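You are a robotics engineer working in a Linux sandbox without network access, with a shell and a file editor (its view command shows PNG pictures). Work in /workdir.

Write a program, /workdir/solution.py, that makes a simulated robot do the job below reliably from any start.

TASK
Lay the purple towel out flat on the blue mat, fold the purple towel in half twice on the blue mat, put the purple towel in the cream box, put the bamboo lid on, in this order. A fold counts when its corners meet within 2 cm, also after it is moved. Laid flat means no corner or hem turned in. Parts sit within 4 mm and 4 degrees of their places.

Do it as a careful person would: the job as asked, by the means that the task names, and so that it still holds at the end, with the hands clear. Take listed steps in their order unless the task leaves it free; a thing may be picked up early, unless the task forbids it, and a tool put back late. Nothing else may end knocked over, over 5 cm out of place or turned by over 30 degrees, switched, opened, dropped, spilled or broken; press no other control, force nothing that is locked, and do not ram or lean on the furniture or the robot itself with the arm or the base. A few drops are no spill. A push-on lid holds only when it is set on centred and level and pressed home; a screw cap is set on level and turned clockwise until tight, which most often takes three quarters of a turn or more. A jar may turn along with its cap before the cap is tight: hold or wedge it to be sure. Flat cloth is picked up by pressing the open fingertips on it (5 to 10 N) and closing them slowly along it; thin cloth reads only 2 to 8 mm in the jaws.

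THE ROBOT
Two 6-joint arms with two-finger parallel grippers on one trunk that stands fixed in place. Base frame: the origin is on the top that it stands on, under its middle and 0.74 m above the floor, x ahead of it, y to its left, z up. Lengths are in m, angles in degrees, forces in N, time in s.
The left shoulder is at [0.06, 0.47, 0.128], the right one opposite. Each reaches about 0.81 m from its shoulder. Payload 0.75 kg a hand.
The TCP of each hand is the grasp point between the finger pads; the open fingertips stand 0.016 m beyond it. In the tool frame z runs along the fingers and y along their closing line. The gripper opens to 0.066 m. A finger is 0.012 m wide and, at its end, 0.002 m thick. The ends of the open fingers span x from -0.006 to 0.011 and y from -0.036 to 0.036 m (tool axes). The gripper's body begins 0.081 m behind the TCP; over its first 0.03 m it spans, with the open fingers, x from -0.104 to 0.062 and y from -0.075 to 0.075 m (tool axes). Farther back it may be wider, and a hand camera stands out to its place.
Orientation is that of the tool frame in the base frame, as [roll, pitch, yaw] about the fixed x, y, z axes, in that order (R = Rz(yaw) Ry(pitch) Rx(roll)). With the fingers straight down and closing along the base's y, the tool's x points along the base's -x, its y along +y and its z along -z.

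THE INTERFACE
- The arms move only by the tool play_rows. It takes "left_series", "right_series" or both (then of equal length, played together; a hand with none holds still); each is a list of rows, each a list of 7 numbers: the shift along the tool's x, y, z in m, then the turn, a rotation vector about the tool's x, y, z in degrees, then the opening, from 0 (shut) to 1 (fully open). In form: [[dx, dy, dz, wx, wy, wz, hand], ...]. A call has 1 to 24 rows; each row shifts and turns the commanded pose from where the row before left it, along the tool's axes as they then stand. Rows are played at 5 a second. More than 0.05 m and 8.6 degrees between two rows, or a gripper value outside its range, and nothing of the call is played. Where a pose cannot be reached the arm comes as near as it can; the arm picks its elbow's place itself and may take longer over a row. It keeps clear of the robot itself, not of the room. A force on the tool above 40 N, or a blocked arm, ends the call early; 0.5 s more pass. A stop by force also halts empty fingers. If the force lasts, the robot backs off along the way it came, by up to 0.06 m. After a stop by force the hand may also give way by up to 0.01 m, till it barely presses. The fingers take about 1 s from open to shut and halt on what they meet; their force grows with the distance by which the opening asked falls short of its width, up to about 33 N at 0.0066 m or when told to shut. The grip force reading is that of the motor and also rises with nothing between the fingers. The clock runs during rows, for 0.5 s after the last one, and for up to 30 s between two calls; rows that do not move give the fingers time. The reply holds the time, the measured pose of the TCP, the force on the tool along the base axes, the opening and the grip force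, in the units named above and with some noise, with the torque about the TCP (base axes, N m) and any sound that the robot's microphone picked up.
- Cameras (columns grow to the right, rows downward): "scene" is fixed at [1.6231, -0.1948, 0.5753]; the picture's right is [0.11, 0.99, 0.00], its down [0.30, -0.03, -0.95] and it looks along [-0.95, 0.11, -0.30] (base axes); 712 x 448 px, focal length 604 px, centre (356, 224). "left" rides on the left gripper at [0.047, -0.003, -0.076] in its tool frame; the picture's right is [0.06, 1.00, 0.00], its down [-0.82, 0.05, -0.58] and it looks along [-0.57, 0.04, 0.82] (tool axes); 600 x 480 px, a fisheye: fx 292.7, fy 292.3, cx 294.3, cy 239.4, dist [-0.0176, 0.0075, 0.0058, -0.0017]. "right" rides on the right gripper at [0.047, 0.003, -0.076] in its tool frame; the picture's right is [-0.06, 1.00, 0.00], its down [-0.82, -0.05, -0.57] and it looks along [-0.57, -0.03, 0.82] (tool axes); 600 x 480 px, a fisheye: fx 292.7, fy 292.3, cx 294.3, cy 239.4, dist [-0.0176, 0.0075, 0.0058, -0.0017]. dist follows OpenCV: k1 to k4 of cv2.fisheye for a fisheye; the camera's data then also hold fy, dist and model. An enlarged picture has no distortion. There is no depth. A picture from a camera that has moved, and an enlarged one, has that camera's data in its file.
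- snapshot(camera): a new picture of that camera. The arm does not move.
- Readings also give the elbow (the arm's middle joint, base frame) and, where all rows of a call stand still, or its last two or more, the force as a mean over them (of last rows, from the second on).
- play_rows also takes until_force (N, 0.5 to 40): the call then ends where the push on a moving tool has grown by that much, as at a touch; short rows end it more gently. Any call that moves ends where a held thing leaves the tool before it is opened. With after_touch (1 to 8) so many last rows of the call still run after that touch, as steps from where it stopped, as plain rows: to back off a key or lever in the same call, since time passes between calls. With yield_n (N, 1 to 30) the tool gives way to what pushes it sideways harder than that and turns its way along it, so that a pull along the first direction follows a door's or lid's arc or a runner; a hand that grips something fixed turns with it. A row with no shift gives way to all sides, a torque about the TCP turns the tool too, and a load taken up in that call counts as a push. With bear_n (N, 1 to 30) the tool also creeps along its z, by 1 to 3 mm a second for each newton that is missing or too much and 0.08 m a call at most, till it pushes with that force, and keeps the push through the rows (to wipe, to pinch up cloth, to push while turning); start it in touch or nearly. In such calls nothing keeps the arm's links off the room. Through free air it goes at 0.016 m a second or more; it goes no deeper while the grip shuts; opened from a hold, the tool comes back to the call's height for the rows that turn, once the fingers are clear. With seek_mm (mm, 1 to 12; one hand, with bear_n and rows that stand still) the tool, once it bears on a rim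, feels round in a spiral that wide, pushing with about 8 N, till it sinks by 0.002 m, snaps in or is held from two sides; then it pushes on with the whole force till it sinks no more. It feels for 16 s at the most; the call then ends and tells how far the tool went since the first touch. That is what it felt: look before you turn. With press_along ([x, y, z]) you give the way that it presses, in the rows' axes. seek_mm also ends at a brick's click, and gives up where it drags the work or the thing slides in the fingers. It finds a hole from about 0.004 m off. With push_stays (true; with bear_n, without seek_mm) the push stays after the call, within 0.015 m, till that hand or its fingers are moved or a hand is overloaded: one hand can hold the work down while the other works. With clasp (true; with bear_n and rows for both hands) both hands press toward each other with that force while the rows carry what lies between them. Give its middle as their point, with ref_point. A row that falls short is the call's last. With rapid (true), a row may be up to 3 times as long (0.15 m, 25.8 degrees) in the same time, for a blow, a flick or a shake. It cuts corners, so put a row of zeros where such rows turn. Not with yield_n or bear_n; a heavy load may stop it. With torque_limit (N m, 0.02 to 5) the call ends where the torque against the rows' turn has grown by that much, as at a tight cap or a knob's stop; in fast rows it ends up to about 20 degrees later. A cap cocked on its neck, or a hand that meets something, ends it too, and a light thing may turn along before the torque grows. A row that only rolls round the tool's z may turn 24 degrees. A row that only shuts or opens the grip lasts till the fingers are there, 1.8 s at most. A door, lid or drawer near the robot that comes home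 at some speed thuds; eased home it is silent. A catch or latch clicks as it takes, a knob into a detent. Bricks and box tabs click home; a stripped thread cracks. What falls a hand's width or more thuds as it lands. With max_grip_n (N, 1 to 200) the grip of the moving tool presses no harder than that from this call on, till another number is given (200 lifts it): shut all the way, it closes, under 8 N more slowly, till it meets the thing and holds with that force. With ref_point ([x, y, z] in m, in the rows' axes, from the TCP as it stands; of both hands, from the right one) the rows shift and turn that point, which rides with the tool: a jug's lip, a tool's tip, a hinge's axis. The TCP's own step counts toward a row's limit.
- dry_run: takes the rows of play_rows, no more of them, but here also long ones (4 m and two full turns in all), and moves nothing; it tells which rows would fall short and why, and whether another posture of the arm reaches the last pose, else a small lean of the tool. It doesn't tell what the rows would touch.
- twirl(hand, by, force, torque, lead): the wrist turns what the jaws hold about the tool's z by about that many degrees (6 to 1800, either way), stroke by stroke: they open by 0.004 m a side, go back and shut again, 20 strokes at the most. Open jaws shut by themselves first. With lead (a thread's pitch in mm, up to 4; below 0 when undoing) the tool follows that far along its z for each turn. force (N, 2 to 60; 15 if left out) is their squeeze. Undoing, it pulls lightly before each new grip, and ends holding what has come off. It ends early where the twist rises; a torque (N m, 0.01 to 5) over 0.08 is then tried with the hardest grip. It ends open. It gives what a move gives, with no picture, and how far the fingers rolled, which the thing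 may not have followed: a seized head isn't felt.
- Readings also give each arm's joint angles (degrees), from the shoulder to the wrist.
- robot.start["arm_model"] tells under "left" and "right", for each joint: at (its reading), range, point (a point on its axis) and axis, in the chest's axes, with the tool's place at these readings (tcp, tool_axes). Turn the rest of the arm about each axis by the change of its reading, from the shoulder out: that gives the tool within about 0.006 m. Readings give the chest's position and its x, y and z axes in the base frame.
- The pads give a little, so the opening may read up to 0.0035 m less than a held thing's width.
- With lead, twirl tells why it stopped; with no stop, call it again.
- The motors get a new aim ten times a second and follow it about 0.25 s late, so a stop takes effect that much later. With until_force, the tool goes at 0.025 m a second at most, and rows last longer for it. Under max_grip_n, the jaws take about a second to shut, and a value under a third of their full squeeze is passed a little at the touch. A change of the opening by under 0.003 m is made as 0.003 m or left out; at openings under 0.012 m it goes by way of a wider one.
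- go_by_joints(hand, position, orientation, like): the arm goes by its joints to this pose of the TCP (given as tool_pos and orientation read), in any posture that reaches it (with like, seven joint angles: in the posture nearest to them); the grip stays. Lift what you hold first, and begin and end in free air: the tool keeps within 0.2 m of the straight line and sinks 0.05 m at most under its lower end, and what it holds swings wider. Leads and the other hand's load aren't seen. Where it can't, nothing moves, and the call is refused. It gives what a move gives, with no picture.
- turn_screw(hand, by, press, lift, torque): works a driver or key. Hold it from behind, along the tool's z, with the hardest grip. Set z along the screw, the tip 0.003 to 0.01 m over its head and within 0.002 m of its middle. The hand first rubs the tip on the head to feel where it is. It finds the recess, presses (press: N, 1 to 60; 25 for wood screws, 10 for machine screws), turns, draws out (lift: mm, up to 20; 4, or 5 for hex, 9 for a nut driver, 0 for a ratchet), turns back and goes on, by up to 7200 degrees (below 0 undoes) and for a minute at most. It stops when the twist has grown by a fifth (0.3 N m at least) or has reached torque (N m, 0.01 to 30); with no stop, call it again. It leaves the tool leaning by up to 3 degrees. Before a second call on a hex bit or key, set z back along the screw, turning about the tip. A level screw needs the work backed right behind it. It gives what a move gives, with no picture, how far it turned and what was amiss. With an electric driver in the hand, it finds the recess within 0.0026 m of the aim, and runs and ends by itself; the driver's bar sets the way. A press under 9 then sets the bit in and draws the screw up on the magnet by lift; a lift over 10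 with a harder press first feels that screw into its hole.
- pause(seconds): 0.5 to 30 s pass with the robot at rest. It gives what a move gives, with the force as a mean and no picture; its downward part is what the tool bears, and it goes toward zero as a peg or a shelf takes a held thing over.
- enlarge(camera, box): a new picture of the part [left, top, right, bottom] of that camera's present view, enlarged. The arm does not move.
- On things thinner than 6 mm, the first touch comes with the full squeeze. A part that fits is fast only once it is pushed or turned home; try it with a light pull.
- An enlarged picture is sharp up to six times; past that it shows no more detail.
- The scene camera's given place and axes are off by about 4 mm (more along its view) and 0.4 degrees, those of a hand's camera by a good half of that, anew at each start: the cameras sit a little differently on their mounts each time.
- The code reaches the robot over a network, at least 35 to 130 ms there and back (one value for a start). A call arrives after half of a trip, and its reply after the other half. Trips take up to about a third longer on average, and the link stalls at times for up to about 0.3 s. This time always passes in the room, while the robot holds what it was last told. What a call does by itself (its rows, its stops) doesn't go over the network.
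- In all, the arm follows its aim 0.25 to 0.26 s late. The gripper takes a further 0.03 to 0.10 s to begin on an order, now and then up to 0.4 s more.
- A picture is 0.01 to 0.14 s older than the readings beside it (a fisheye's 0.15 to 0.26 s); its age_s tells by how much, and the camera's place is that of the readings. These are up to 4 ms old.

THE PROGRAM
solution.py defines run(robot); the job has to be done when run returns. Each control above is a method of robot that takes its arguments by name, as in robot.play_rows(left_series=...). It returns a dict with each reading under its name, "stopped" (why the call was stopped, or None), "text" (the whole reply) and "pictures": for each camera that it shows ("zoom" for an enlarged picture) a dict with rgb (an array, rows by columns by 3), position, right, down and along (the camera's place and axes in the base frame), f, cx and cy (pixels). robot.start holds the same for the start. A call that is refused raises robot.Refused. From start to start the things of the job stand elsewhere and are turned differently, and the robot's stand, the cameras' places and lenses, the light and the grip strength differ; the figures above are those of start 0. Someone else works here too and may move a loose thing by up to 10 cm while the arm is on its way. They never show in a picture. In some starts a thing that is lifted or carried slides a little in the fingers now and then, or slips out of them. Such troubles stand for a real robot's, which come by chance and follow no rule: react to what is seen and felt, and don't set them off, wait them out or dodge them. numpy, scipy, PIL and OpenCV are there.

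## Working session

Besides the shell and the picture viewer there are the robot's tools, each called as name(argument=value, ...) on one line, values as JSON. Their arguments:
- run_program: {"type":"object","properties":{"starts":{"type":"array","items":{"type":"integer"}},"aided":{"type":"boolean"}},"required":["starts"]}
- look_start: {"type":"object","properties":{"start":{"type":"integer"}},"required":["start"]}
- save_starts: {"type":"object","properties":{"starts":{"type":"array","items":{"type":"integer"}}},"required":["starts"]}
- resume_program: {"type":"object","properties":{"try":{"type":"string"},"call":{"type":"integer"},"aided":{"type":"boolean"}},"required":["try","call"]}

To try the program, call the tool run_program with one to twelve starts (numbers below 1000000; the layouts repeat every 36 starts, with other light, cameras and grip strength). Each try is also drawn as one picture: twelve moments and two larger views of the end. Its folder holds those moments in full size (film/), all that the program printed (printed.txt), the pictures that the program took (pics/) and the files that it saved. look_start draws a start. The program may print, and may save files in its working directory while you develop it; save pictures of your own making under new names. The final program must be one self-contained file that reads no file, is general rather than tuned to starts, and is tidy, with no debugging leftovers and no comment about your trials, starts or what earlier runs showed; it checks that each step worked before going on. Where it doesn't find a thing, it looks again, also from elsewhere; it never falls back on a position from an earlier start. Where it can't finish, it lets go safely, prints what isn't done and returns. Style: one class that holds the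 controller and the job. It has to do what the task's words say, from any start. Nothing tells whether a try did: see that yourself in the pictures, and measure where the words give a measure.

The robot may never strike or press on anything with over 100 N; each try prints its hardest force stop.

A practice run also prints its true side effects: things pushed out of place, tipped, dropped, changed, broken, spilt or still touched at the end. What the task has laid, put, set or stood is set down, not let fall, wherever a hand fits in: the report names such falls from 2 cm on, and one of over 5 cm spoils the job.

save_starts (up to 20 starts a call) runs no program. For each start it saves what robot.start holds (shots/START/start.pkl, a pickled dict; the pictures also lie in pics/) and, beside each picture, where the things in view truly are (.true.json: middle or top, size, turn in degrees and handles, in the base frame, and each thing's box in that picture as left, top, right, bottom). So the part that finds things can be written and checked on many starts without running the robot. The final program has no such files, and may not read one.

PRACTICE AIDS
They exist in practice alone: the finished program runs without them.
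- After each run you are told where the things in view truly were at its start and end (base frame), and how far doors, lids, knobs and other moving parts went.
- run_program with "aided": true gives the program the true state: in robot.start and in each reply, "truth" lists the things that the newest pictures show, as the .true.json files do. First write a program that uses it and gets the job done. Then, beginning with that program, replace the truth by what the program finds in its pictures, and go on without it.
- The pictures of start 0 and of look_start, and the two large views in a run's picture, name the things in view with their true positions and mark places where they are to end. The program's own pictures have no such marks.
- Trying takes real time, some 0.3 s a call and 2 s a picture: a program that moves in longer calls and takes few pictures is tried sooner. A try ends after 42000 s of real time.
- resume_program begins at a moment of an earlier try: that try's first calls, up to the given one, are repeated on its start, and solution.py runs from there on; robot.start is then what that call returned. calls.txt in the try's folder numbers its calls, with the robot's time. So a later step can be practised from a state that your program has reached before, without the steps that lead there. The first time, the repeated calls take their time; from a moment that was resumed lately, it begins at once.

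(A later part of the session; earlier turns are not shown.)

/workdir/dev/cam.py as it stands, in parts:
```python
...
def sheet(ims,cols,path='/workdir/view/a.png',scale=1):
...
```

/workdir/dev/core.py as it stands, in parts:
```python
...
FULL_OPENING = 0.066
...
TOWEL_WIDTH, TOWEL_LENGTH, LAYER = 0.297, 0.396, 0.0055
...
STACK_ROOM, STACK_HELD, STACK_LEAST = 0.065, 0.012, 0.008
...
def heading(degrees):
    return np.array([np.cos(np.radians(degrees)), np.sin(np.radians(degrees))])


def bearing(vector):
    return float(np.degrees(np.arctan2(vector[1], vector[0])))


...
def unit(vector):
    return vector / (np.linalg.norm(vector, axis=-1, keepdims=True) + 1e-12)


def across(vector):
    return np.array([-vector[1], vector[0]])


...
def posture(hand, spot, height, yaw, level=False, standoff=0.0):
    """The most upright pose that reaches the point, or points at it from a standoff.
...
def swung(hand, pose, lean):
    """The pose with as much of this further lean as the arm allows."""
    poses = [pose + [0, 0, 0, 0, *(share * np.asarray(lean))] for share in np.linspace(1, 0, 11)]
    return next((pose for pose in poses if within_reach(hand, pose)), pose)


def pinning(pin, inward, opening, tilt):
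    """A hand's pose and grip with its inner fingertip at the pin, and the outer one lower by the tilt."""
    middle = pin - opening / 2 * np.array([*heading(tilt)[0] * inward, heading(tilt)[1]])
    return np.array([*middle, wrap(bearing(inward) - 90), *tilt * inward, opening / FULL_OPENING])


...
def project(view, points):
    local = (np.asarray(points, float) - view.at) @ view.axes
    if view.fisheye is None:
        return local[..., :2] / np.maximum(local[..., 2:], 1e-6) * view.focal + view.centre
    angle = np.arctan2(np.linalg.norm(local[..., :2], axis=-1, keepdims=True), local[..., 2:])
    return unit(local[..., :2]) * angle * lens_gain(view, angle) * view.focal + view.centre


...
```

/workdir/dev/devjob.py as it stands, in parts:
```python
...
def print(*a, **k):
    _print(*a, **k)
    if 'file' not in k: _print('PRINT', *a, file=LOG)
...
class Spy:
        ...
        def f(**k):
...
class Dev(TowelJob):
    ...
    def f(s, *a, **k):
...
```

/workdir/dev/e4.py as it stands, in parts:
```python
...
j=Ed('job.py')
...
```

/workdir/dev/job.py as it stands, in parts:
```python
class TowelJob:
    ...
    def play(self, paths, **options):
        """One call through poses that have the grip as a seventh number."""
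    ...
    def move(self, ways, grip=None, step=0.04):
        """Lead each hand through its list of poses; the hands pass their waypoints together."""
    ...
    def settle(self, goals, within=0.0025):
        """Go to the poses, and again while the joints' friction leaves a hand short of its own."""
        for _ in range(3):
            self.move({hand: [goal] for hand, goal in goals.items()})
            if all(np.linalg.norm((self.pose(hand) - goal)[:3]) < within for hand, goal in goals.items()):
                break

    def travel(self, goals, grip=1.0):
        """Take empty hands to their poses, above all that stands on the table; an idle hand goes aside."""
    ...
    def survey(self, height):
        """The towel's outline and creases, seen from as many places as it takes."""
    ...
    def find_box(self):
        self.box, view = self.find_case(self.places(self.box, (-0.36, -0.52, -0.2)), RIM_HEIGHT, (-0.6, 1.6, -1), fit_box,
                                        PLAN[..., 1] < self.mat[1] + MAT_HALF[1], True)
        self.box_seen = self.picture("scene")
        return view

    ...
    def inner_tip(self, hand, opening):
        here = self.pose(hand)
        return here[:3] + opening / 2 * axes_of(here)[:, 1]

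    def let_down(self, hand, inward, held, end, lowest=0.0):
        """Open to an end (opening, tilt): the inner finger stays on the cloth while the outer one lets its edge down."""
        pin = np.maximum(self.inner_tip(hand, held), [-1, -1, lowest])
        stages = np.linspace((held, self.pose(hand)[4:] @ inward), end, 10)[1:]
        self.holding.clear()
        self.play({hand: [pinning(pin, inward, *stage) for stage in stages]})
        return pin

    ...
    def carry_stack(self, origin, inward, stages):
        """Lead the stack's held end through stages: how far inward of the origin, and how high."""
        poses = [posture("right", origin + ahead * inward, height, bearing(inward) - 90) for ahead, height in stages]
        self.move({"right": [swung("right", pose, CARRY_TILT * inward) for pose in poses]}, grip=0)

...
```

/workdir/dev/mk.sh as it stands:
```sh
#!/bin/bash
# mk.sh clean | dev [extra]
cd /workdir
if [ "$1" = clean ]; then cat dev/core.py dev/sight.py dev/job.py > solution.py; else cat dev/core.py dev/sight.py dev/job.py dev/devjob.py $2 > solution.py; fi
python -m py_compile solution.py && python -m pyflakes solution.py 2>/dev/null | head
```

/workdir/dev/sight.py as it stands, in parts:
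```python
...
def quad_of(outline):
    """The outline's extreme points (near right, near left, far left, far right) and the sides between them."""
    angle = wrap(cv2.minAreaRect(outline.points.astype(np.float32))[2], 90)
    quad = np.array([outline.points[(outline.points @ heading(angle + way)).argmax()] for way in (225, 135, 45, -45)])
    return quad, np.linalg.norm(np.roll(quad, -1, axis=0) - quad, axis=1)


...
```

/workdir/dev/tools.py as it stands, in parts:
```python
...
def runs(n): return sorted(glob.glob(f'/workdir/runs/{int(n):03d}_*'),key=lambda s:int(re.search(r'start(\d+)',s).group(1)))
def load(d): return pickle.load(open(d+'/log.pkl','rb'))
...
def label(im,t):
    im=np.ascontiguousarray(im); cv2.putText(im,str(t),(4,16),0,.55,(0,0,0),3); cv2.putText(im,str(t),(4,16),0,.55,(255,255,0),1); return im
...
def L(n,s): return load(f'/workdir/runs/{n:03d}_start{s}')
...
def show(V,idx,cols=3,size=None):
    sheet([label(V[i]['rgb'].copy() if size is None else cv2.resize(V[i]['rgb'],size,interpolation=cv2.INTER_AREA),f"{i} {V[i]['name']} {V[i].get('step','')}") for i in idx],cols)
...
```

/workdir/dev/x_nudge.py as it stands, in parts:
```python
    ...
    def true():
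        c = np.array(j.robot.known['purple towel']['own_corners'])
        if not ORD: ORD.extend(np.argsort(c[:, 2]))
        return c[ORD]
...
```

```bash
cd /workdir; cat runs/054_start15/printed.txt; grep -E "GAP|MEET" runs/054_start15/log.txt | cut -c1-200; cd dev; python - <<'E'
exec(open('/workdir/dev/tools.py').read())
V,C=L(54,15); print([(i,e['name'],e['step'],e['call']) for i,e in enumerate(V)])
show(V,[i for i,e in enumerate(V) if e['name']=='right'],4,(400,320))
E
```

```text
start tip [248 -59 122] F [0.2, 0.1, 2.9] bottom [218 -34 4] rel [[-1 -6 6] [7 -11 12] [16 6 21]] mid [293 56 11] spread 21
corner over tip [251 -1 26] F [-0.4, -0.1, 2.9] bottom [218 -34 4] rel [[-1 -6 6] [7 -11 12] [16 6 21]] mid [293 56 11] spread 21
corner pressed tip [252 -1 22] F [-0.6, 1.4, 2.4] bottom [218 -34 4] rel [[-1 -6 6] [7 -11 12] [17 6 21]] mid [293 56 11] spread 22
corner drawn tip [246 -15 13] F [5.0, 10.5, 4.1] bottom [214 -47 5] rel [[-1 -6 6] [7 -11 13] [17 9 22]] mid [287 44 11] spread 23
corner up tip [243 -22 29] F [0.4, -0.4, -4.0] bottom [212 -52 4] rel [[0 -6 6] [7 -11 12] [15 5 20]] mid [285 41 11] spread 19
far over tip [318 0 25] F [0.7, 1.7, 3.1] bottom [212 -52 4] rel [[0 -6 6] [7 -11 12] [15 5 20]] mid [285 41 11] spread 19
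far pressed tip [318 0 21] F [0.2, 2.1, 3.6] bottom [212 -52 4] rel [[0 -6 6] [7 -11 12] [15 5 20]] mid [285 41 11] spread 19
far drawn tip [315 -10 12] F [7.3, 13.0, 3.8] bottom [208 -54 4] rel [[-1 -6 6] [6 -12 12] [14 4 20]] mid [284 34 11] spread 18
far up tip [316 -17 26] F [-0.9, -1.1, -3.9] bottom [205 -56 4] rel [[-1 -5 6] [6 -11 12] [14 4 20]] mid [284 31 11] spread 17
back over tip [256 -3 23] F [-4.6, -10.1, -0.1] bottom [205 -56 4] rel [[-1 -5 6] [6 -11 12] [14 4 20]] mid [284 31 11] spread 17
back pressed tip [256 -2 22] F [-3.9, -9.3, 0.3] bottom [205 -56 4] rel [[-1 -5 6] [6 -11 12] [14 4 20]] mid [284 31 11] spread 17
back drawn tip [257 10 17] F [-5.4, -12.4, 0.2] bottom [204 -49 4] rel [[-1 -5 6] [6 -11 12] [13 9 22]] mid [284 36 11] spread 21
back up tip [256 9 32] F [0.1, -2.7, -3.8] bottom [204 -49 4] rel [[-2 -6 6] [6 -11 12] [12 7 22]] mid [284 35 11] spread 19
before box tip [235 -79 129] F [-0.3, 0.7, 3.0] bottom [204 -49 4] rel [[-2 -6 6] [6 -11 12] [12 7 22]] mid [284 35 11] spread 19
the folds came apart in the box
in box tip [398 -315 122] F [-0.2, 0.5, 2.3] bottom [386 -344 8] rel [[-15 -3 5] [-7 2 10] [-22 13 32]] mid [307 -253 18] spread 26
ways [[ 0.3139  0.9494]
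 [-0.9726  0.2325]] box [  0.3019  -0.2528   0.0528 -19.0261   0.2852   0.0991]
box corner over tip [340 -300 30] F [0.9, 1.9, 2.9] bottom [386 -345 9] rel [[-15 -2 5] [-7 2 10] [-23 11 22]] mid [307 -253 18] spread 25
box corner pressed tip [340 -300 29] F [1.1, 2.1, 3.5] bottom [386 -346 9] rel [[-15 -1 5] [-7 3 10] [-23 12 22]] mid [307 -253 18] spread 26
box corner drawn tip [349 -305 23] F [-7.8, -3.5, 0.8] bottom [387 -348 9] rel [[-14 -1 5] [-6 3 10] [-21 10 20]] mid [309 -255 17] spread 23
box corner up tip [348 -306 45] F [-0.9, 0.0, -3.8] bottom [388 -349 9] rel [[-15 -1 5] [-7 4 9] [-23 9 21]] mid [309 -255 18] spread 25
end tip [287 -249 316] F [-5.5, -5.3, -6.7] bottom [388 -349 9] rel [[-15 -1 5] [-7 4 9] [-23 9 21]] mid [309 -255 18] spread 25
box [  0.3018  -0.2528   0.0522 -19.0007   0.7113  -0.1867] [([0.309, -0.244, 0.028], 71.0)]
  GAP [6.6, 17.1] 18.3
  MEET True 2 sides [0.189, 0.135, 0.172, 0.144] [0.0, 0.0] corners [[0.217, -0.04, 0.01], [0.225, -0.045, 0.016], [0.234, -0.028, 0.025], [0.218, -0.034, 0.004]] open 0.26
  GAP [4.2, 14.4] 15.0
  MEET True 2 sides [0.189, 0.135, 0.172, 0.144] [0.0, 0.0] corners [[0.212, -0.058, 0.01], [0.219, -0.063, 0.016], [0.227, -0.047, 0.024], [0.212, -0.052, 0.004]] open 0.27
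  GAP [5.4, 18.8] 19.5
  MEET False 2 sides [0.193, 0.137, 0.168, 0.139] [0.0, np.float64(0.006)] corners [[0.202, -0.055, 0.01], [0.21, -0.06, 0.016], [0.216, -0.042, 0.026], [0.204, -0.049, 0.004]] open 0.26
  GAP [7.4, 34.5] 35.3
  MEET False 2 sides [0.142, 0.191, 0.125, 0.188] [0.0, np.float64(0.012)] corners [[0.371, -0.347, 0.013], [0.379, -0.342, 0.018], [0.364, -0.331, 0.04], [0.386, -0.344, 0.008]] open 0.26
  GAP [3.1, 29.0] 29.2
  MEET False 2 sides [0.14, 0.192, 0.129, 0.189] [0.0, np.float64(0.018000000000000002)] corners [[0.373, -0.35, 0.014], [0.381, -0.345, 0.018], [0.365, -0.34, 0.03], [0.388, -0.349, 0.009]] open 0.26
[(0, 'scene', 'spread', 1), (1, 'right', 'spread', 4), (2, 'right', 'spread', 12), (3, 'scene', 'survey', 26), (4, 'left', 'survey', 30), (5, 'right', 'survey', 31), (6, 'right', 'spread', 34), (7, 'right', 'find_box', 37), (8, 'scene', 'find_box', 38), (9, 'right', 'scoop', 41), (10, 'scene', 'put_in_box', 51), (11, 'scene', 'put_in_box', 54), (12, 'right', 'find_box', 60), (13, 'scene', 'find_box', 61), (14, 'right', 'put_in_box', 64), (15, 'right', 'find_box', 67), (16, 'scene', 'find_box', 68), (17, 'right', 'find_box', 76), (18, 'scene', 'find_box', 77), (19, 'right', 'spread', 80)]
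```

View /workdir/view/a.png

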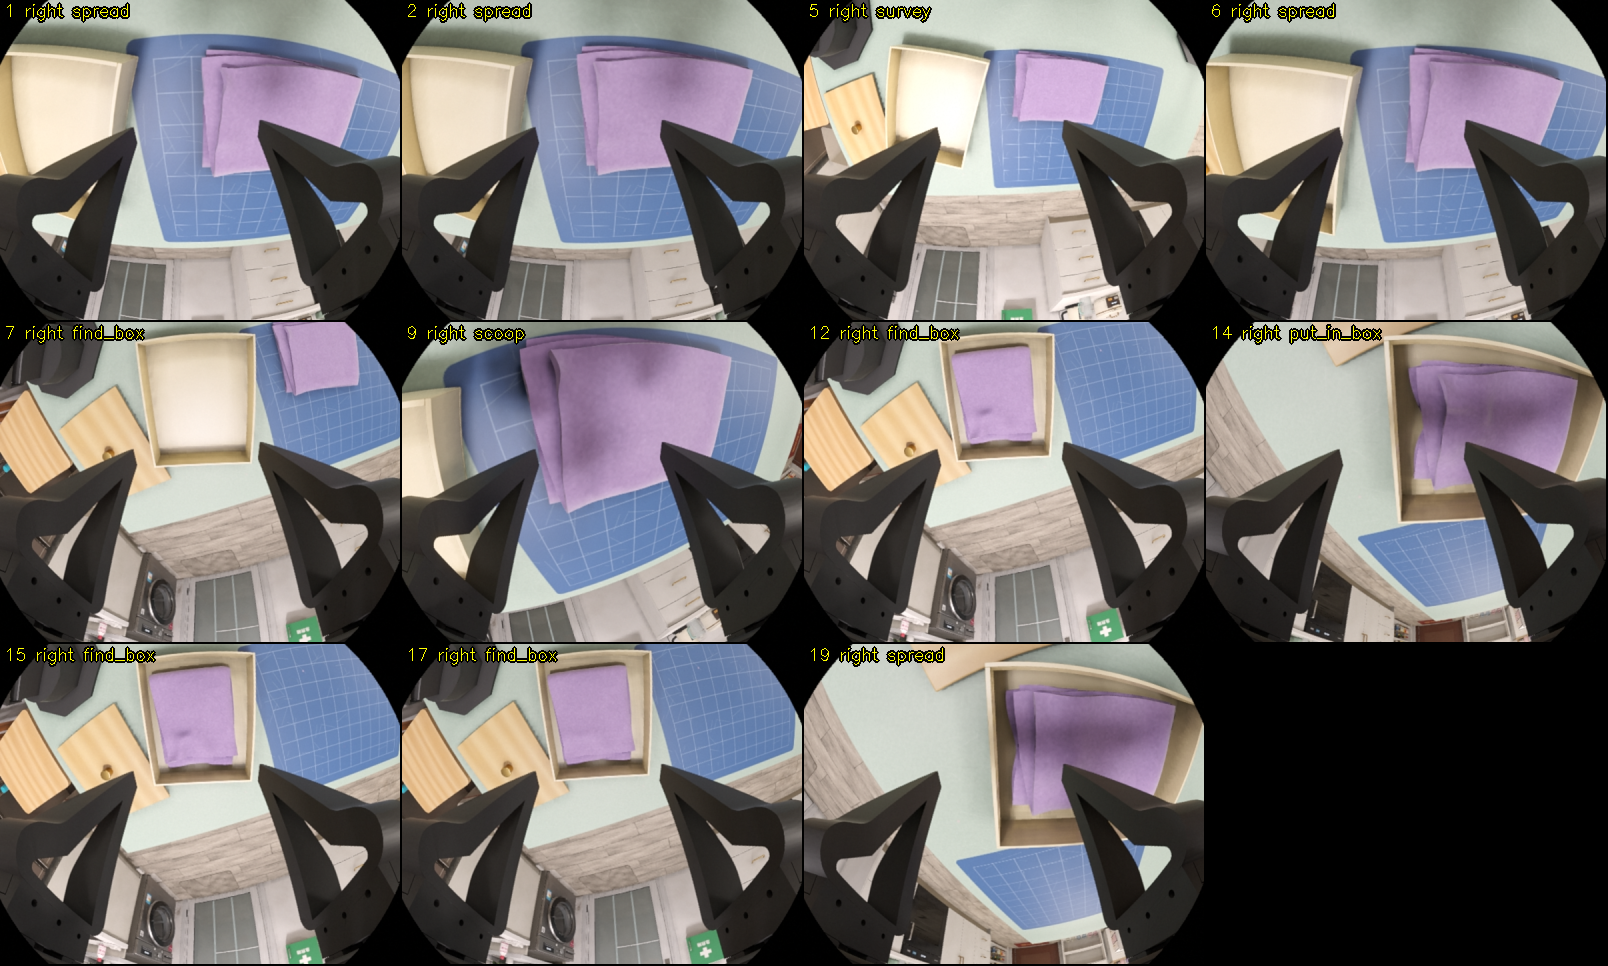

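```bash
cd /workdir/dev; cat > x_body.py <<'E'
import json
k = int(open('/workdir/dev/k.txt').read()); open('/workdir/dev/k.txt', 'w').write(str(k + 1))
P = json.load(open('/workdir/dev/variants.json')); print('VARIANT', P['list'][k]); P = P['base'] | P['list'][k]
Z = []
def rep(tag, way):
    c = true(); R = np.array([[way[0], way[1], 0], [-way[1], way[0], 0], [0, 0, 1]]); t = j.robot.known['purple towel']
    print(tag, f"o{j.reading['right_opening']*1000:.1f}", 'tip', f(j.pose('right')[:3]), 'bottom-tip', f((c[0] - j.pose('right')[:3]) @ R.T), 'rel(out,side,z)', f((c[1:] - c[0]) @ R.T), 'mid', f(t['centre']), 'top', t['top_z'], 'spread', round(1000 * np.linalg.norm(c[:, None, :2] - c[:, :2], axis=-1).max()))
def zoom(tag, at, half=70):
    j.reading = j.robot.pause(seconds=0.5); j.just_moved = False
    q = project(j.box_seen, np.array(at)); box = [int(q[0] - half), int(q[1] - 0.75 * half), int(q[0] + half), int(q[1] + 0.75 * half)]
    Z.append((tag, j.robot.enlarge(camera='scene', box=box)['pictures']['zoom']['rgb'])); pickle.dump(Z, open('zoom.pkl', 'wb'))
quad = quad_of(towel)[0]; mid = quad.mean(0)
rep('start', np.array([0, -1.]))
j.travel({'left': posture('left', mid, 0.035, -150)})
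j.play({'left': [[*j.pose('left'), 1]] * 5}, bear_n=3)
here = j.pose('left')
j.play({'left': [[*(here + [0, 0, 0, a, 0, 0]), 1] for a in np.linspace(0, 184, 25)[1:]]}, bear_n=3)
j.move({'left': [j.pose('left') + [0, 0, 0.05, 0, 0, 0]]})
towel = j.survey(0.022)
near_right, near_left, far_left, far_right = quad_of(towel)[0]
inward = unit(near_left + far_left - near_right - far_right); edge = (near_right + far_right) / 2
rep('turned', inward); print('inward', inward)
way = -heading(j.box[3]); middle = j.box[:2]; home = edge + 0.08 * inward
W, T0 = P['w'], P['t0']
def pose(height): return pinning(np.array([*edge + P['pin'] * inward, height]), inward, W, T0)[:6]
j.travel({'right': pose(0.06)}, W / FULL_OPENING)
j.settle({'right': pose(0.036)}, 0.003)
j.move({'right': [pose(4 * LAYER)]})
j.play({'right': [[*j.pose('right'), W / FULL_OPENING]] * 4}, bear_n=P['f'])
pin = j.inner_tip('right', W); zoom('pressed', [*home, 0.04])
rows = [pinning(pin, inward, w, min(np.degrees(np.arcsin(min(1, W * np.sin(np.radians(T0)) / w))), P['t1'])) for w in np.linspace(W, STACK_HELD, P['n'])][1:]
j.play({'right': [*rows, [*rows[-1][:6], 0]]}, bear_n=P['f']); j.holding.add('right')
rep('pinched', inward); zoom('pinched', [*home, 0.04])
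j.carry_stack(home, inward, [(-0.04, 0.055), (-0.01, 0.11), (0.04, 0.18), (0.04, 0.26)])
rep('hanging', inward); zoom('hanging', [*home + 0.04 * inward, 0.17], 90)
for n, stages in enumerate(P['laying']):
    j.carry_stack(middle, way, stages); rep(f'stage {n}', way)
pin = j.let_down('right', way, STACK_HELD, (P['open'], 9), 0.03); rep('open', way)
j.move({'right': [pinning(pin + [0, 0, rise], way, P['open'], 2) for rise in (0.003, 0.06)]}); rep('up', way)
Z.append(('end', j.find_box().rgb)); pickle.dump(Z, open('zoom.pkl', 'wb')); rep('end', way)
print('box', j.box, [(t['centre'], t['yaw']) for n, t in j.robot.known.items() if n == 'cream box'])
E
cat > variants.json <<'E'
{"base": {"w": 0.052, "t0": 21, "t1": 26, "pin": 0.038, "f": 5, "n": 10, "open": 0.055,
 "laying": [[[0.1, 0.26], [0.1, 0.21]], [[0.07, 0.175], [0.01, 0.125]], [[-0.04, 0.075], [-0.055, 0.045], [-0.05, 0.025]]]},
 "list": [{}, {"laying": [[[0.14, 0.26], [0.14, 0.22]], [[0.09, 0.185], [0.02, 0.13]], [[-0.04, 0.075], [-0.055, 0.045], [-0.05, 0.025]]]}]}
E
echo 0 > k.txt; bash mk.sh dev dev/x_nudge.py
cat > t_z.py <<'E'
exec(open('/workdir/dev/tools.py').read())
sheet([label(cv2.resize(im,(480,360),interpolation=cv2.INTER_AREA),f'{n} {t}') for n in sys.argv[1:] for t,im in pickle.load(open(runs(n)[0]+'/zoom.pkl','rb'))],4)
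E
```

```text
(no output)
```

resume_program(try="051_start15", call=186, aided=true)

```text
start 15: the program ran to its end; ended at 316 s after 37 calls; force stops 0; side effects: none; picture: runs/055_start15/film.png
truly, at the start (base frame, m): purple towel middle [0.318, 0.472, 0.026], its own corners [[0.321, 0.391, 0.003], [0.42, 0.501, 0.01], [0.205, 0.516, 0.003], [0.35, 0.383, 0.045]], 23% lying open; blue mat top [0.385, 0.105, 0.0], turned 90.0 degrees; cream box middle [0.316, -0.211, 0.028], turned 66.0 degrees; bamboo lid middle [0.333, -0.477, 0.017], turned 93.0 degrees
truly, at the end (base frame, m): purple towel middle [0.329, -0.265, 0.026], its own corners [[0.405, -0.285, 0.008], [0.411, -0.236, 0.008], [0.411, -0.227, 0.016], [0.403, -0.301, 0.011]], 20% lying open; blue mat top [0.385, 0.105, 0.0], turned 90.0 degrees; cream box top [0.309, -0.245, 0.005], turned 71.0 degrees; cream box middle [0.309, -0.245, 0.028], turned 71.0 degrees; bamboo lid middle [0.333, -0.48, 0.017], turned 92.0 degrees
VARIANT {}
start o65.8 tip [231 -97 324] bottom-tip [-63 -13 -320] rel(out,side,z) [[6 -1 6] [11 7 12] [-6 16 21]] mid [293 56 11] top 0.029 spread 21
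turned o65.8 tip [233 -97 323] bottom-tip [74 -160 -319] rel(out,side,z) [[-1 -6 6] [8 -12 12] [16 4 21]] mid [300 54 11] top 0.028 spread 20
inward [-0.0178  0.9998]
pinched o10.4 tip [302 17 12] bottom-tip [-39 -81 -8] rel(out,side,z) [[2 -14 14] [8 -19 17] [17 -5 27]] mid [304 56 13] top 0.046 spread 21
hanging o9.8 tip [293 103 268] bottom-tip [-36 -2 -64] rel(out,side,z) [[-24 -18 15] [-21 -36 17] [-14 -52 67]] mid [297 119 218] top 0.299 spread 54
stage 0 o9.8 tip [203 -223 212] bottom-tip [-69 -1 -46] rel(out,side,z) [[-16 -39 28] [-11 -47 26] [25 -75 58]] mid [210 -222 163] top 0.244 spread 79
stage 1 o9.8 tip [287 -252 128] bottom-tip [-69 0 -45] rel(out,side,z) [[-18 -37 27] [-12 -42 23] [20 -73 57]] mid [294 -251 80] top 0.161 spread 75
stage 2 o9.8 tip [349 -266 31] bottom-tip [-59 19 -7] rel(out,side,z) [[0 -17 -10] [7 -42 -16] [12 -68 -5]] mid [328 -264 25] top 0.066 spread 69
open o55.2 tip [365 -271 23] bottom-tip [-39 14 -15] rel(out,side,z) [[3 -13 0] [13 -63 0] [17 -69 2]] mid [325 -263 23] top 0.057 spread 71
up o55.0 tip [369 -278 83] bottom-tip [-40 10 -72] rel(out,side,z) [[3 -16 -3] [14 -64 -3] [16 -73 5]] mid [329 -265 26] top 0.064 spread 74
end o65.9 tip [282 -246 311] bottom-tip [-132 13 -300] rel(out,side,z) [[3 -16 -3] [14 -64 -3] [16 -73 5]] mid [329 -265 26] top 0.064 spread 74
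box [  0.3022  -0.2536   0.052  -18.8978   0.5989  -0.5272] [([0.309, -0.245, 0.028], 71.0)]
```

```bash
cd /workdir/dev; cat ../runs/055_start15/printed.txt; python t_z.py 55
```

```text
VARIANT {}
start o65.8 tip [231 -97 324] bottom-tip [-63 -13 -320] rel(out,side,z) [[6 -1 6] [11 7 12] [-6 16 21]] mid [293 56 11] top 0.029 spread 21
turned o65.8 tip [233 -97 323] bottom-tip [74 -160 -319] rel(out,side,z) [[-1 -6 6] [8 -12 12] [16 4 21]] mid [300 54 11] top 0.028 spread 20
inward [-0.0178  0.9998]
pinched o10.4 tip [302 17 12] bottom-tip [-39 -81 -8] rel(out,side,z) [[2 -14 14] [8 -19 17] [17 -5 27]] mid [304 56 13] top 0.046 spread 21
hanging o9.8 tip [293 103 268] bottom-tip [-36 -2 -64] rel(out,side,z) [[-24 -18 15] [-21 -36 17] [-14 -52 67]] mid [297 119 218] top 0.299 spread 54
stage 0 o9.8 tip [203 -223 212] bottom-tip [-69 -1 -46] rel(out,side,z) [[-16 -39 28] [-11 -47 26] [25 -75 58]] mid [210 -222 163] top 0.244 spread 79
stage 1 o9.8 tip [287 -252 128] bottom-tip [-69 0 -45] rel(out,side,z) [[-18 -37 27] [-12 -42 23] [20 -73 57]] mid [294 -251 80] top 0.161 spread 75
stage 2 o9.8 tip [349 -266 31] bottom-tip [-59 19 -7] rel(out,side,z) [[0 -17 -10] [7 -42 -16] [12 -68 -5]] mid [328 -264 25] top 0.066 spread 69
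open o55.2 tip [365 -271 23] bottom-tip [-39 14 -15] rel(out,side,z) [[3 -13 0] [13 -63 0] [17 -69 2]] mid [325 -263 23] top 0.057 spread 71
up o55.0 tip [369 -278 83] bottom-tip [-40 10 -72] rel(out,side,z) [[3 -16 -3] [14 -64 -3] [16 -73 5]] mid [329 -265 26] top 0.064 spread 74
end o65.9 tip [282 -246 311] bottom-tip [-132 13 -300] rel(out,side,z) [[3 -16 -3] [14 -64 -3] [16 -73 5]] mid [329 -265 26] top 0.064 spread 74
box [  0.3022  -0.2536   0.052  -18.8978   0.5989  -0.5272] [([0.309, -0.245, 0.028], 71.0)]
```

View /workdir/view/a.png

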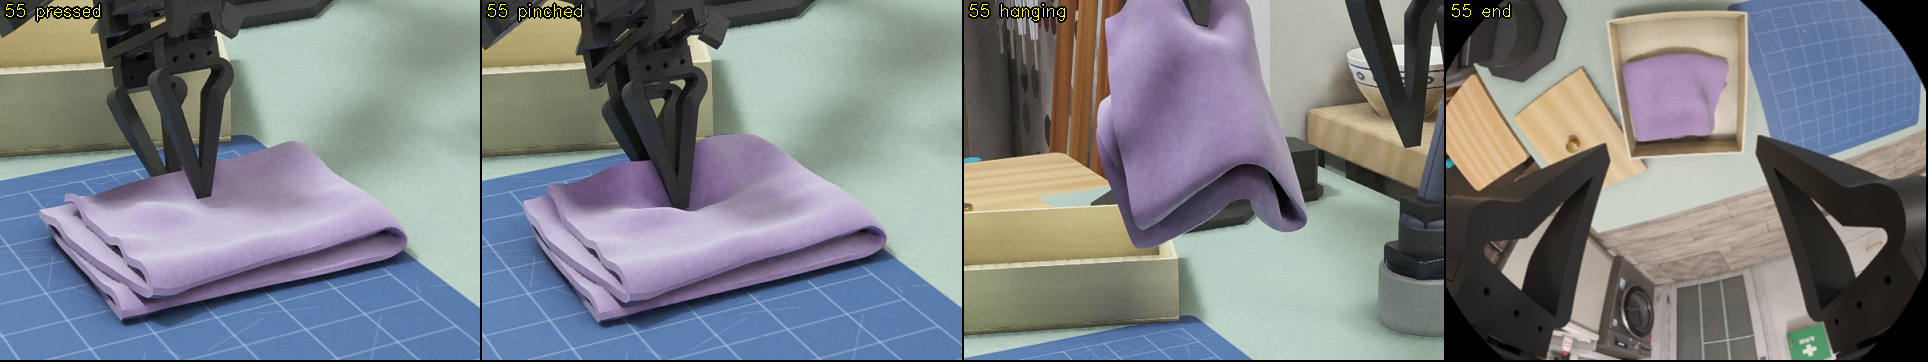

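```bash
cd /workdir/dev; head -20 ../runs/055_start15/log.txt | cut -c1-330; python - <<'E'
exec(open('/workdir/dev/tools.py').read())
V,C=L(55,15)
for c in C[:7]:
    print(c[0], c[2].get('left_joint angles'), [t['own_corners'] for t in c[2].get('truth') or [] if t['name']=='purple towel'])
E
```

```text
    #1 scene v0
PRINT VARIANT {}
PRINT start o65.8 tip [231 -97 324] bottom-tip [-63 -13 -320] rel(out,side,z) [[6 -1 6] [11 7 12] [-6 16 21]] mid [293 56 11] top 0.029 spread 21
    #2 t257.7 w5 n10 |r [0.2841, -0.3539, 0.2577] [178.2, -2.9, -162.5] F[5.1, 3.8, 3.7] o0.0658 g0.1 
    #3 t262.7 w11 n22 |l [0.2941, 0.0508, 0.0665] [176.4, -2.2, 28.8] F[0.7, -1.4, 3.1] o0.0659 g0.0 
    #4 t264.3 w4 n5 |l [0.2944, 0.05, 0.0554] [176.3, -2.1, 28.7] F[0.2, -0.5, 2.8] o0.0659 g0.2 
    #5 t269.8 w54 n24 |l [0.2948, 0.0487, 0.0272] [-176.1, 2.0, -148.4] F[-2.6, 4.7, 6.7] o0.0658 g0.1 
    #6 t270.8 w12 n2 |l [0.2926, 0.0526, 0.0596] [-178.1, 2.1, -147.7] F[1.0, -0.2, -3.8] o0.0659 g0.1 
STEP survey at #6 t270.8 v1
    #8 scene v1
    #9 t275.1 w8 n10 |l [0.2465, 0.1636, 0.3364] [-179.1, 3.2, -179.8] F[-0.7, -0.1, -4.1] o0.0659 g0.0 
    #10 t277.5 w6 n9 |r [0.2446, -0.1013, 0.3403] [179.1, -2.1, 178.7] F[-2.3, -6.0, -4.9] o0.0658 g0.2 
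    #12 look left v2 True [-6.4  1.7 -0.2] [0.8 3.  0. ] th [0.6, -0.4, 0.1, -2.3, 2.5, -0.2] [2.0, -5.0, -1.0] pose [ 0.24   0.165  0.321  0.215  0.328 -0.221] cpu 0.2
    #13 look right v3 True [-11.9   3.1  -1.5] [ 1.1 -3.   1.3] th [0.7, 0.5, -0.4, -2.6, -2.4, -2.0] [-19.0, -5.0, 1.0] pose [ 0.233 -0.097  0.323  0.045  0.925  2.111] cpu 0.2
PRINT turned o65.8 tip [233 -97 323] bottom-tip [74 -160 -319] rel(out,side,z) [[-1 -6 6] [8 -12 12] [16 4 21]] mid [300 54 11] top 0.028 spread 20
PRINT inward [-0.0178  0.9998]
    #14 t282.7 w10 n9 |l [0.3086, 0.4302, 0.2638] [178.8, 2.4, 179.4] F[6.1, -1.0, 4.9] o0.052 g0.0 
    #15 t285.8 w9 n11 |r [0.3051, -0.016, 0.0616] [160.2, -4.1, 178.3] F[6.1, 10.4, -1.6] o0.0517 g0.1 
    #16 t286.6 w2 n1 |r [0.3088, -0.01, 0.0567] [158.1, -3.6, 178.2] F[-0.6, 2.1, 2.8] o0.0517 g0.0 
    #17 t287.3 w4 n1 |r [0.3082, -0.0115, 0.0428] [159.2, -4.2, 178.2] F[-0.9, -1.9, 1.5] o0.0517 g0.1 
snapshot None [[[0.217, -0.04, 0.01], [0.225, -0.045, 0.016], [0.234, -0.028, 0.025], [0.218, -0.034, 0.004]]]
play_rows [60.7, 1.3, 0.0, 68.1, -2.2, 108.7, 60.3] [[[0.217, -0.04, 0.01], [0.225, -0.045, 0.016], [0.234, -0.028, 0.025], [0.218, -0.034, 0.004]]]
play_rows [61.7, 26.3, 0.0, 84.2, -2.4, 65.9, -88.7] [[[0.217, -0.04, 0.01], [0.225, -0.045, 0.016], [0.234, -0.028, 0.025], [0.218, -0.034, 0.004]]]
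play_rows [61.8, 27.3, 0.0, 84.8, -2.4, 64.3, -88.7] [[[0.217, -0.04, 0.01], [0.225, -0.045, 0.016], [0.234, -0.028, 0.025], [0.218, -0.034, 0.004]]]
play_rows [61.8, 29.7, 0.0, 86.6, -2.5, 60.0, 94.4] [[[0.397, -0.024, 0.01], [0.403, -0.016, 0.016], [0.388, -0.008, 0.023], [0.392, -0.023, 0.004]]]
play_rows [61.8, 27.6, 0.0, 83.4, -2.3, 67.3, 94.9] [[[0.398, -0.021, 0.01], [0.404, -0.012, 0.016], [0.388, -0.004, 0.025], [0.392, -0.02, 0.004]]]
pause [61.8, 27.5, 0.0, 83.3, -2.3, 67.4, 94.9] [[[0.398, -0.021, 0.01], [0.404, -0.012, 0.016], [0.388, -0.004, 0.025], [0.392, -0.02, 0.004]]]
```

```bash
cd /workdir/dev; python - <<'E'
s=open('x_body.py').read()
s=s.replace("""j.travel({'left': posture('left', mid, 0.035, -150)})
j.play({'left': [[*j.pose('left'), 1]] * 5}, bear_n=3)""","""j.travel({'left': posture('left', mid, 0.035, -150)})
j.move({'left': [posture('left', mid, 0.016, -150)]})
j.play({'left': [[*j.pose('left'), 1]] * 4}, bear_n=3)""")
s=s.replace("np.linspace(0, 184, 25)[1:]","np.linspace(0, 182, 24)[1:]")
open('x_body.py','w').write(s)
E
echo 0 > k.txt
```

```text
(no output)
```

resume_program(try="051_start15", call=186, aided=true)

```text
start 15: the program ran to its end; ended at 315 s after 37 calls; force stops 0; side effects: none; picture: runs/056_start15/film.png
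truly, at the start (base frame, m): purple towel middle [0.318, 0.472, 0.026], its own corners [[0.321, 0.391, 0.003], [0.42, 0.501, 0.01], [0.205, 0.516, 0.003], [0.35, 0.383, 0.045]], 23% lying open; blue mat top [0.385, 0.105, 0.0], turned 90.0 degrees; cream box middle [0.316, -0.211, 0.028], turned 66.0 degrees; bamboo lid middle [0.333, -0.477, 0.017], turned 93.0 degrees
truly, at the end (base frame, m): purple towel middle [0.314, -0.25, 0.017], its own corners [[0.247, -0.146, 0.019], [0.235, -0.159, 0.02], [0.256, -0.16, 0.029], [0.257, -0.156, 0.008]], 27% lying open; blue mat top [0.385, 0.105, 0.0], turned 90.0 degrees; cream box top [0.313, -0.246, 0.005], turned 71.0 degrees; cream box middle [0.313, -0.246, 0.028], turned 71.0 degrees; bamboo lid middle [0.333, -0.481, 0.017], turned 92.0 degrees
VARIANT {}
start o65.8 tip [231 -97 324] bottom-tip [-63 -13 -320] rel(out,side,z) [[6 -1 6] [11 7 12] [-6 16 21]] mid [293 56 11] top 0.029 spread 21
turned o65.8 tip [232 -90 322] bottom-tip [249 -109 -318] rel(out,side,z) [[6 -1 6] [13 8 12] [-3 17 20]] mid [296 63 11] top 0.028 spread 20
inward [0.1941 0.981 ]
pinched o9.0 tip [277 2 11] bottom-tip [152 -83 -7] rel(out,side,z) [[5 -1 6] [12 7 12] [-4 16 20]] mid [297 66 12] top 0.038 spread 20
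hanging o8.3 tip [293 96 235] bottom-tip [-14 -30 -196] rel(out,side,z) [[39 -52 26] [50 -48 38] [58 -42 66]] mid [305 116 163] top 0.256 spread 72
stage 0 o8.3 tip [203 -220 211] bottom-tip [-51 -61 -186] rel(out,side,z) [[42 -21 12] [51 -10 20] [66 -7 44]] mid [211 -214 137] top 0.238 spread 66
stage 1 o8.3 tip [285 -254 127] bottom-tip [59 -83 -119] rel(out,side,z) [[12 -7 11] [21 8 12] [1 4 18]] mid [275 -241 64] top 0.155 spread 23
stage 2 o8.3 tip [351 -266 30] bottom-tip [131 -73 -22] rel(out,side,z) [[13 -6 12] [20 10 12] [-1 3 21]] mid [306 -246 20] top 0.058 spread 22
open o54.6 tip [366 -272 21] bottom-tip [141 -74 -13] rel(out,side,z) [[14 -6 11] [21 10 12] [0 4 21]] mid [314 -249 18] top 0.045 spread 23
up o54.7 tip [369 -277 86] bottom-tip [146 -78 -78] rel(out,side,z) [[13 -6 11] [20 10 12] [0 4 21]] mid [314 -250 17] top 0.038 spread 22
end o65.8 tip [282 -246 311] bottom-tip [53 -77 -303] rel(out,side,z) [[13 -6 11] [20 10 12] [0 4 21]] mid [314 -250 17] top 0.038 spread 22
box [  0.3065  -0.2547   0.0526 -18.7776   0.2235   0.0486] [([0.313, -0.246, 0.028], 71.0)]
```

```bash
cd /workdir/dev; python t_z.py 56
```

```text
(no output)
```

View /workdir/view/a.png

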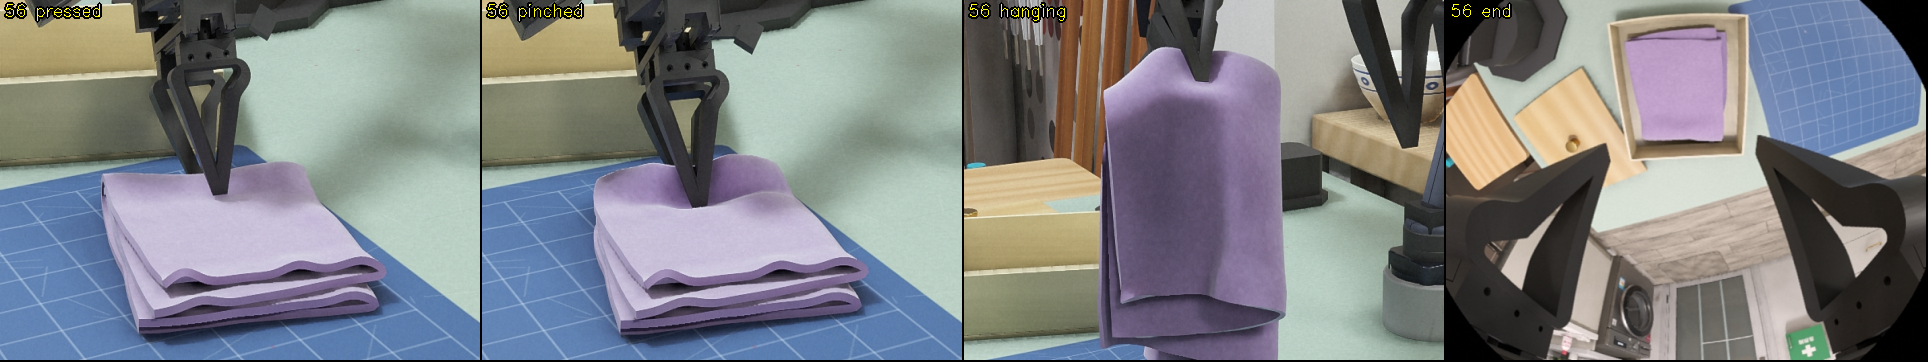

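```bash
cd /workdir/dev; cp x_body.py x_body_closed.py; python - <<'E'
s=open('x_body.py').read()
head=s.split("quad = quad_of(towel)[0]; mid")[0]
open('x_head.py','w').write(head)
open('x_body.py','w').write(head+'''
near_right, near_left, far_left, far_right = quad_of(towel)[0]
inward = unit(near_left + far_left - near_right - far_right); edge = near_right + P['side'] * unit(far_right - near_right)
rep('start', inward)
way = -heading(j.box[3]); middle = j.box[:2] + (0.071 - P['side']) * 0.55 * across(way); home = edge + 0.08 * inward
W = P['w']; g = W / FULL_OPENING; spot = edge + (P['outer'] + W / 2) * inward; yaw = bearing(inward) - 90
def pose(at, z, way, tilt=0): return swung('right', posture('right', at, z, bearing(way) - 90), tilt * way)
j.travel({'right': pose(spot, 0.04, inward, P['t0'])}, g)
j.settle({'right': pose(spot, 0.032, inward, P['t0'])}, 0.003)
j.move({'right': [pose(spot, 0.015, inward, P['t0'])]})
j.play({'right': [[*j.pose('right'), g]] * 4}, bear_n=P['f']); rep('pressed', inward)
j.play({'right': [[*j.pose('right'), w] for w in [*np.linspace(g, 0.3, P['n'])[1:], 0]]}, bear_n=P['f']); j.holding.add('right')
rep('pinched', inward); zoom('pinched', [*home, 0.04])
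def carry(origin, way, stages): j.move({'right': [pose(origin + a * way, z, way, t) for a, z, t in stages]}, grip=0)
carry(spot, inward, [(0.005, 0.05, 0), (0.02, 0.09, 0), (0.07, 0.17, 0), (0.07, 0.24, 0)])
rep('hanging', inward); zoom('hanging', [*spot + 0.07 * inward, 0.17], 90)
if j.reading['right_opening'] > P['least']:
    for n, stages in enumerate(P['laying']):
        carry(middle, way, stages); rep(f'stage {n}', way)
    j.holding.clear()
    j.play({'right': [[*j.pose('right'), 0]] * 3}, bear_n=P['f2']); rep('down', way)
    here = j.pose('right'); w0 = j.reading['right_opening']
    j.play({'right': [[*(here + [*-P['follow'] * (w - w0) / 2 * way, 0, 0, 0, 0]), w / FULL_OPENING] for w in np.linspace(w0, W, 8)[1:]]}, bear_n=P['f2']); rep('open', way)
    j.move({'right': [j.pose('right') + [0, 0, 0.05, 0, 0, 0]]}); rep('up', way)
    Z.append(('end', j.find_box().rgb)); pickle.dump(Z, open('zoom.pkl', 'wb')); rep('end', way)
''')
E
cat > variants.json <<'E'
{"base": {"w": 0.066, "t0": 0, "outer": 0.024, "side": 0.065, "f": 8, "f2": 4, "n": 8, "least": 0.009, "follow": 0.5,
 "laying": [[[0.095, 0.24, 10], [0.095, 0.17, 15]], [[0.07, 0.135, 15], [0.02, 0.09, 15]], [[-0.02, 0.05, 10], [-0.04, 0.03, 0], [-0.04, 0.02, 0]]]},
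 "list": [{}]}
E
echo 0 > k.txt
```

```text
(no output)
```

resume_program(try="051_start15", call=186, aided=true)

```text
start 15: the program ran to its end; ended at 289 s after 24 calls; force stops 0; side effects: none; picture: runs/057_start15/film.png
truly, at the start (base frame, m): purple towel middle [0.318, 0.472, 0.026], its own corners [[0.321, 0.391, 0.003], [0.42, 0.501, 0.01], [0.205, 0.516, 0.003], [0.35, 0.383, 0.045]], 23% lying open; blue mat top [0.385, 0.105, 0.0], turned 90.0 degrees; cream box middle [0.316, -0.211, 0.028], turned 66.0 degrees; bamboo lid middle [0.333, -0.477, 0.017], turned 93.0 degrees
truly, at the end (base frame, m): purple towel middle [0.301, -0.248, 0.026], its own corners [[0.297, -0.312, 0.007], [0.307, -0.318, 0.008], [0.351, -0.338, 0.008], [0.251, -0.303, 0.008]], 21% lying open; blue mat top [0.385, 0.105, 0.0], turned 90.0 degrees; cream box top [0.306, -0.245, 0.005], turned 71.0 degrees; cream box middle [0.306, -0.245, 0.028], turned 71.0 degrees; bamboo lid middle [0.333, -0.48, 0.017], turned 92.0 degrees
VARIANT {}
start o65.8 tip [231 -97 324] bottom-tip [63 13 -320] rel(out,side,z) [[-6 1 6] [-11 -7 12] [6 -16 21]] mid [293 56 11] top 0.029 spread 21
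pressed o65.8 tip [283 22 14] bottom-tip [-56 65 -10] rel(out,side,z) [[-6 0 6] [-11 -8 13] [7 -19 25]] mid [293 56 11] top 0.03 spread 23
pinched o17.4 tip [284 25 13] bottom-tip [-51 57 -9] rel(out,side,z) [[-6 0 6] [-9 -9 13] [8 -19 21]] mid [292 52 13] top 0.038 spread 24
hanging o15.5 tip [282 89 248] bottom-tip [10 41 -81] rel(out,side,z) [[-16 4 7] [-21 2 10] [-27 0 37]] mid [294 105 214] top 0.276 spread 27
stage 0 o15.0 tip [207 -229 176] bottom-tip [-9 54 -74] rel(out,side,z) [[-19 3 14] [-22 -1 17] [-28 -11 45]] mid [208 -221 139] top 0.2 spread 30
stage 1 o15.0 tip [275 -248 90] bottom-tip [-13 52 -74] rel(out,side,z) [[-16 5 14] [-20 0 17] [-26 -9 46]] mid [272 -237 57] top 0.114 spread 27
stage 2 o14.9 tip [338 -269 26] bottom-tip [49 60 -18] rel(out,side,z) [[-46 -7 -1] [-57 -6 0] [-88 -12 0]] mid [316 -252 24] top 0.058 spread 89
down o14.7 tip [337 -270 27] bottom-tip [50 59 -19] rel(out,side,z) [[-47 -8 -1] [-58 -6 0] [-89 -13 0]] mid [315 -252 24] top 0.058 spread 90
open o65.8 tip [345 -274 26] bottom-tip [77 57 -18] rel(out,side,z) [[-45 -6 -1] [-56 -3 0] [-106 -2 0]] mid [301 -248 23] top 0.057 spread 106
up o65.8 tip [343 -276 63] bottom-tip [79 55 -55] rel(out,side,z) [[-46 -6 -1] [-58 -4 0] [-106 1 0]] mid [301 -248 26] top 0.056 spread 106
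end o65.8 tip [281 -247 315] bottom-tip [10 63 -307] rel(out,side,z) [[-46 -6 -1] [-58 -4 0] [-106 1 0]] mid [301 -248 26] top 0.057 spread 106
```

```bash
cd /workdir/dev; python t_z.py 57
```

```text
(no output)
```

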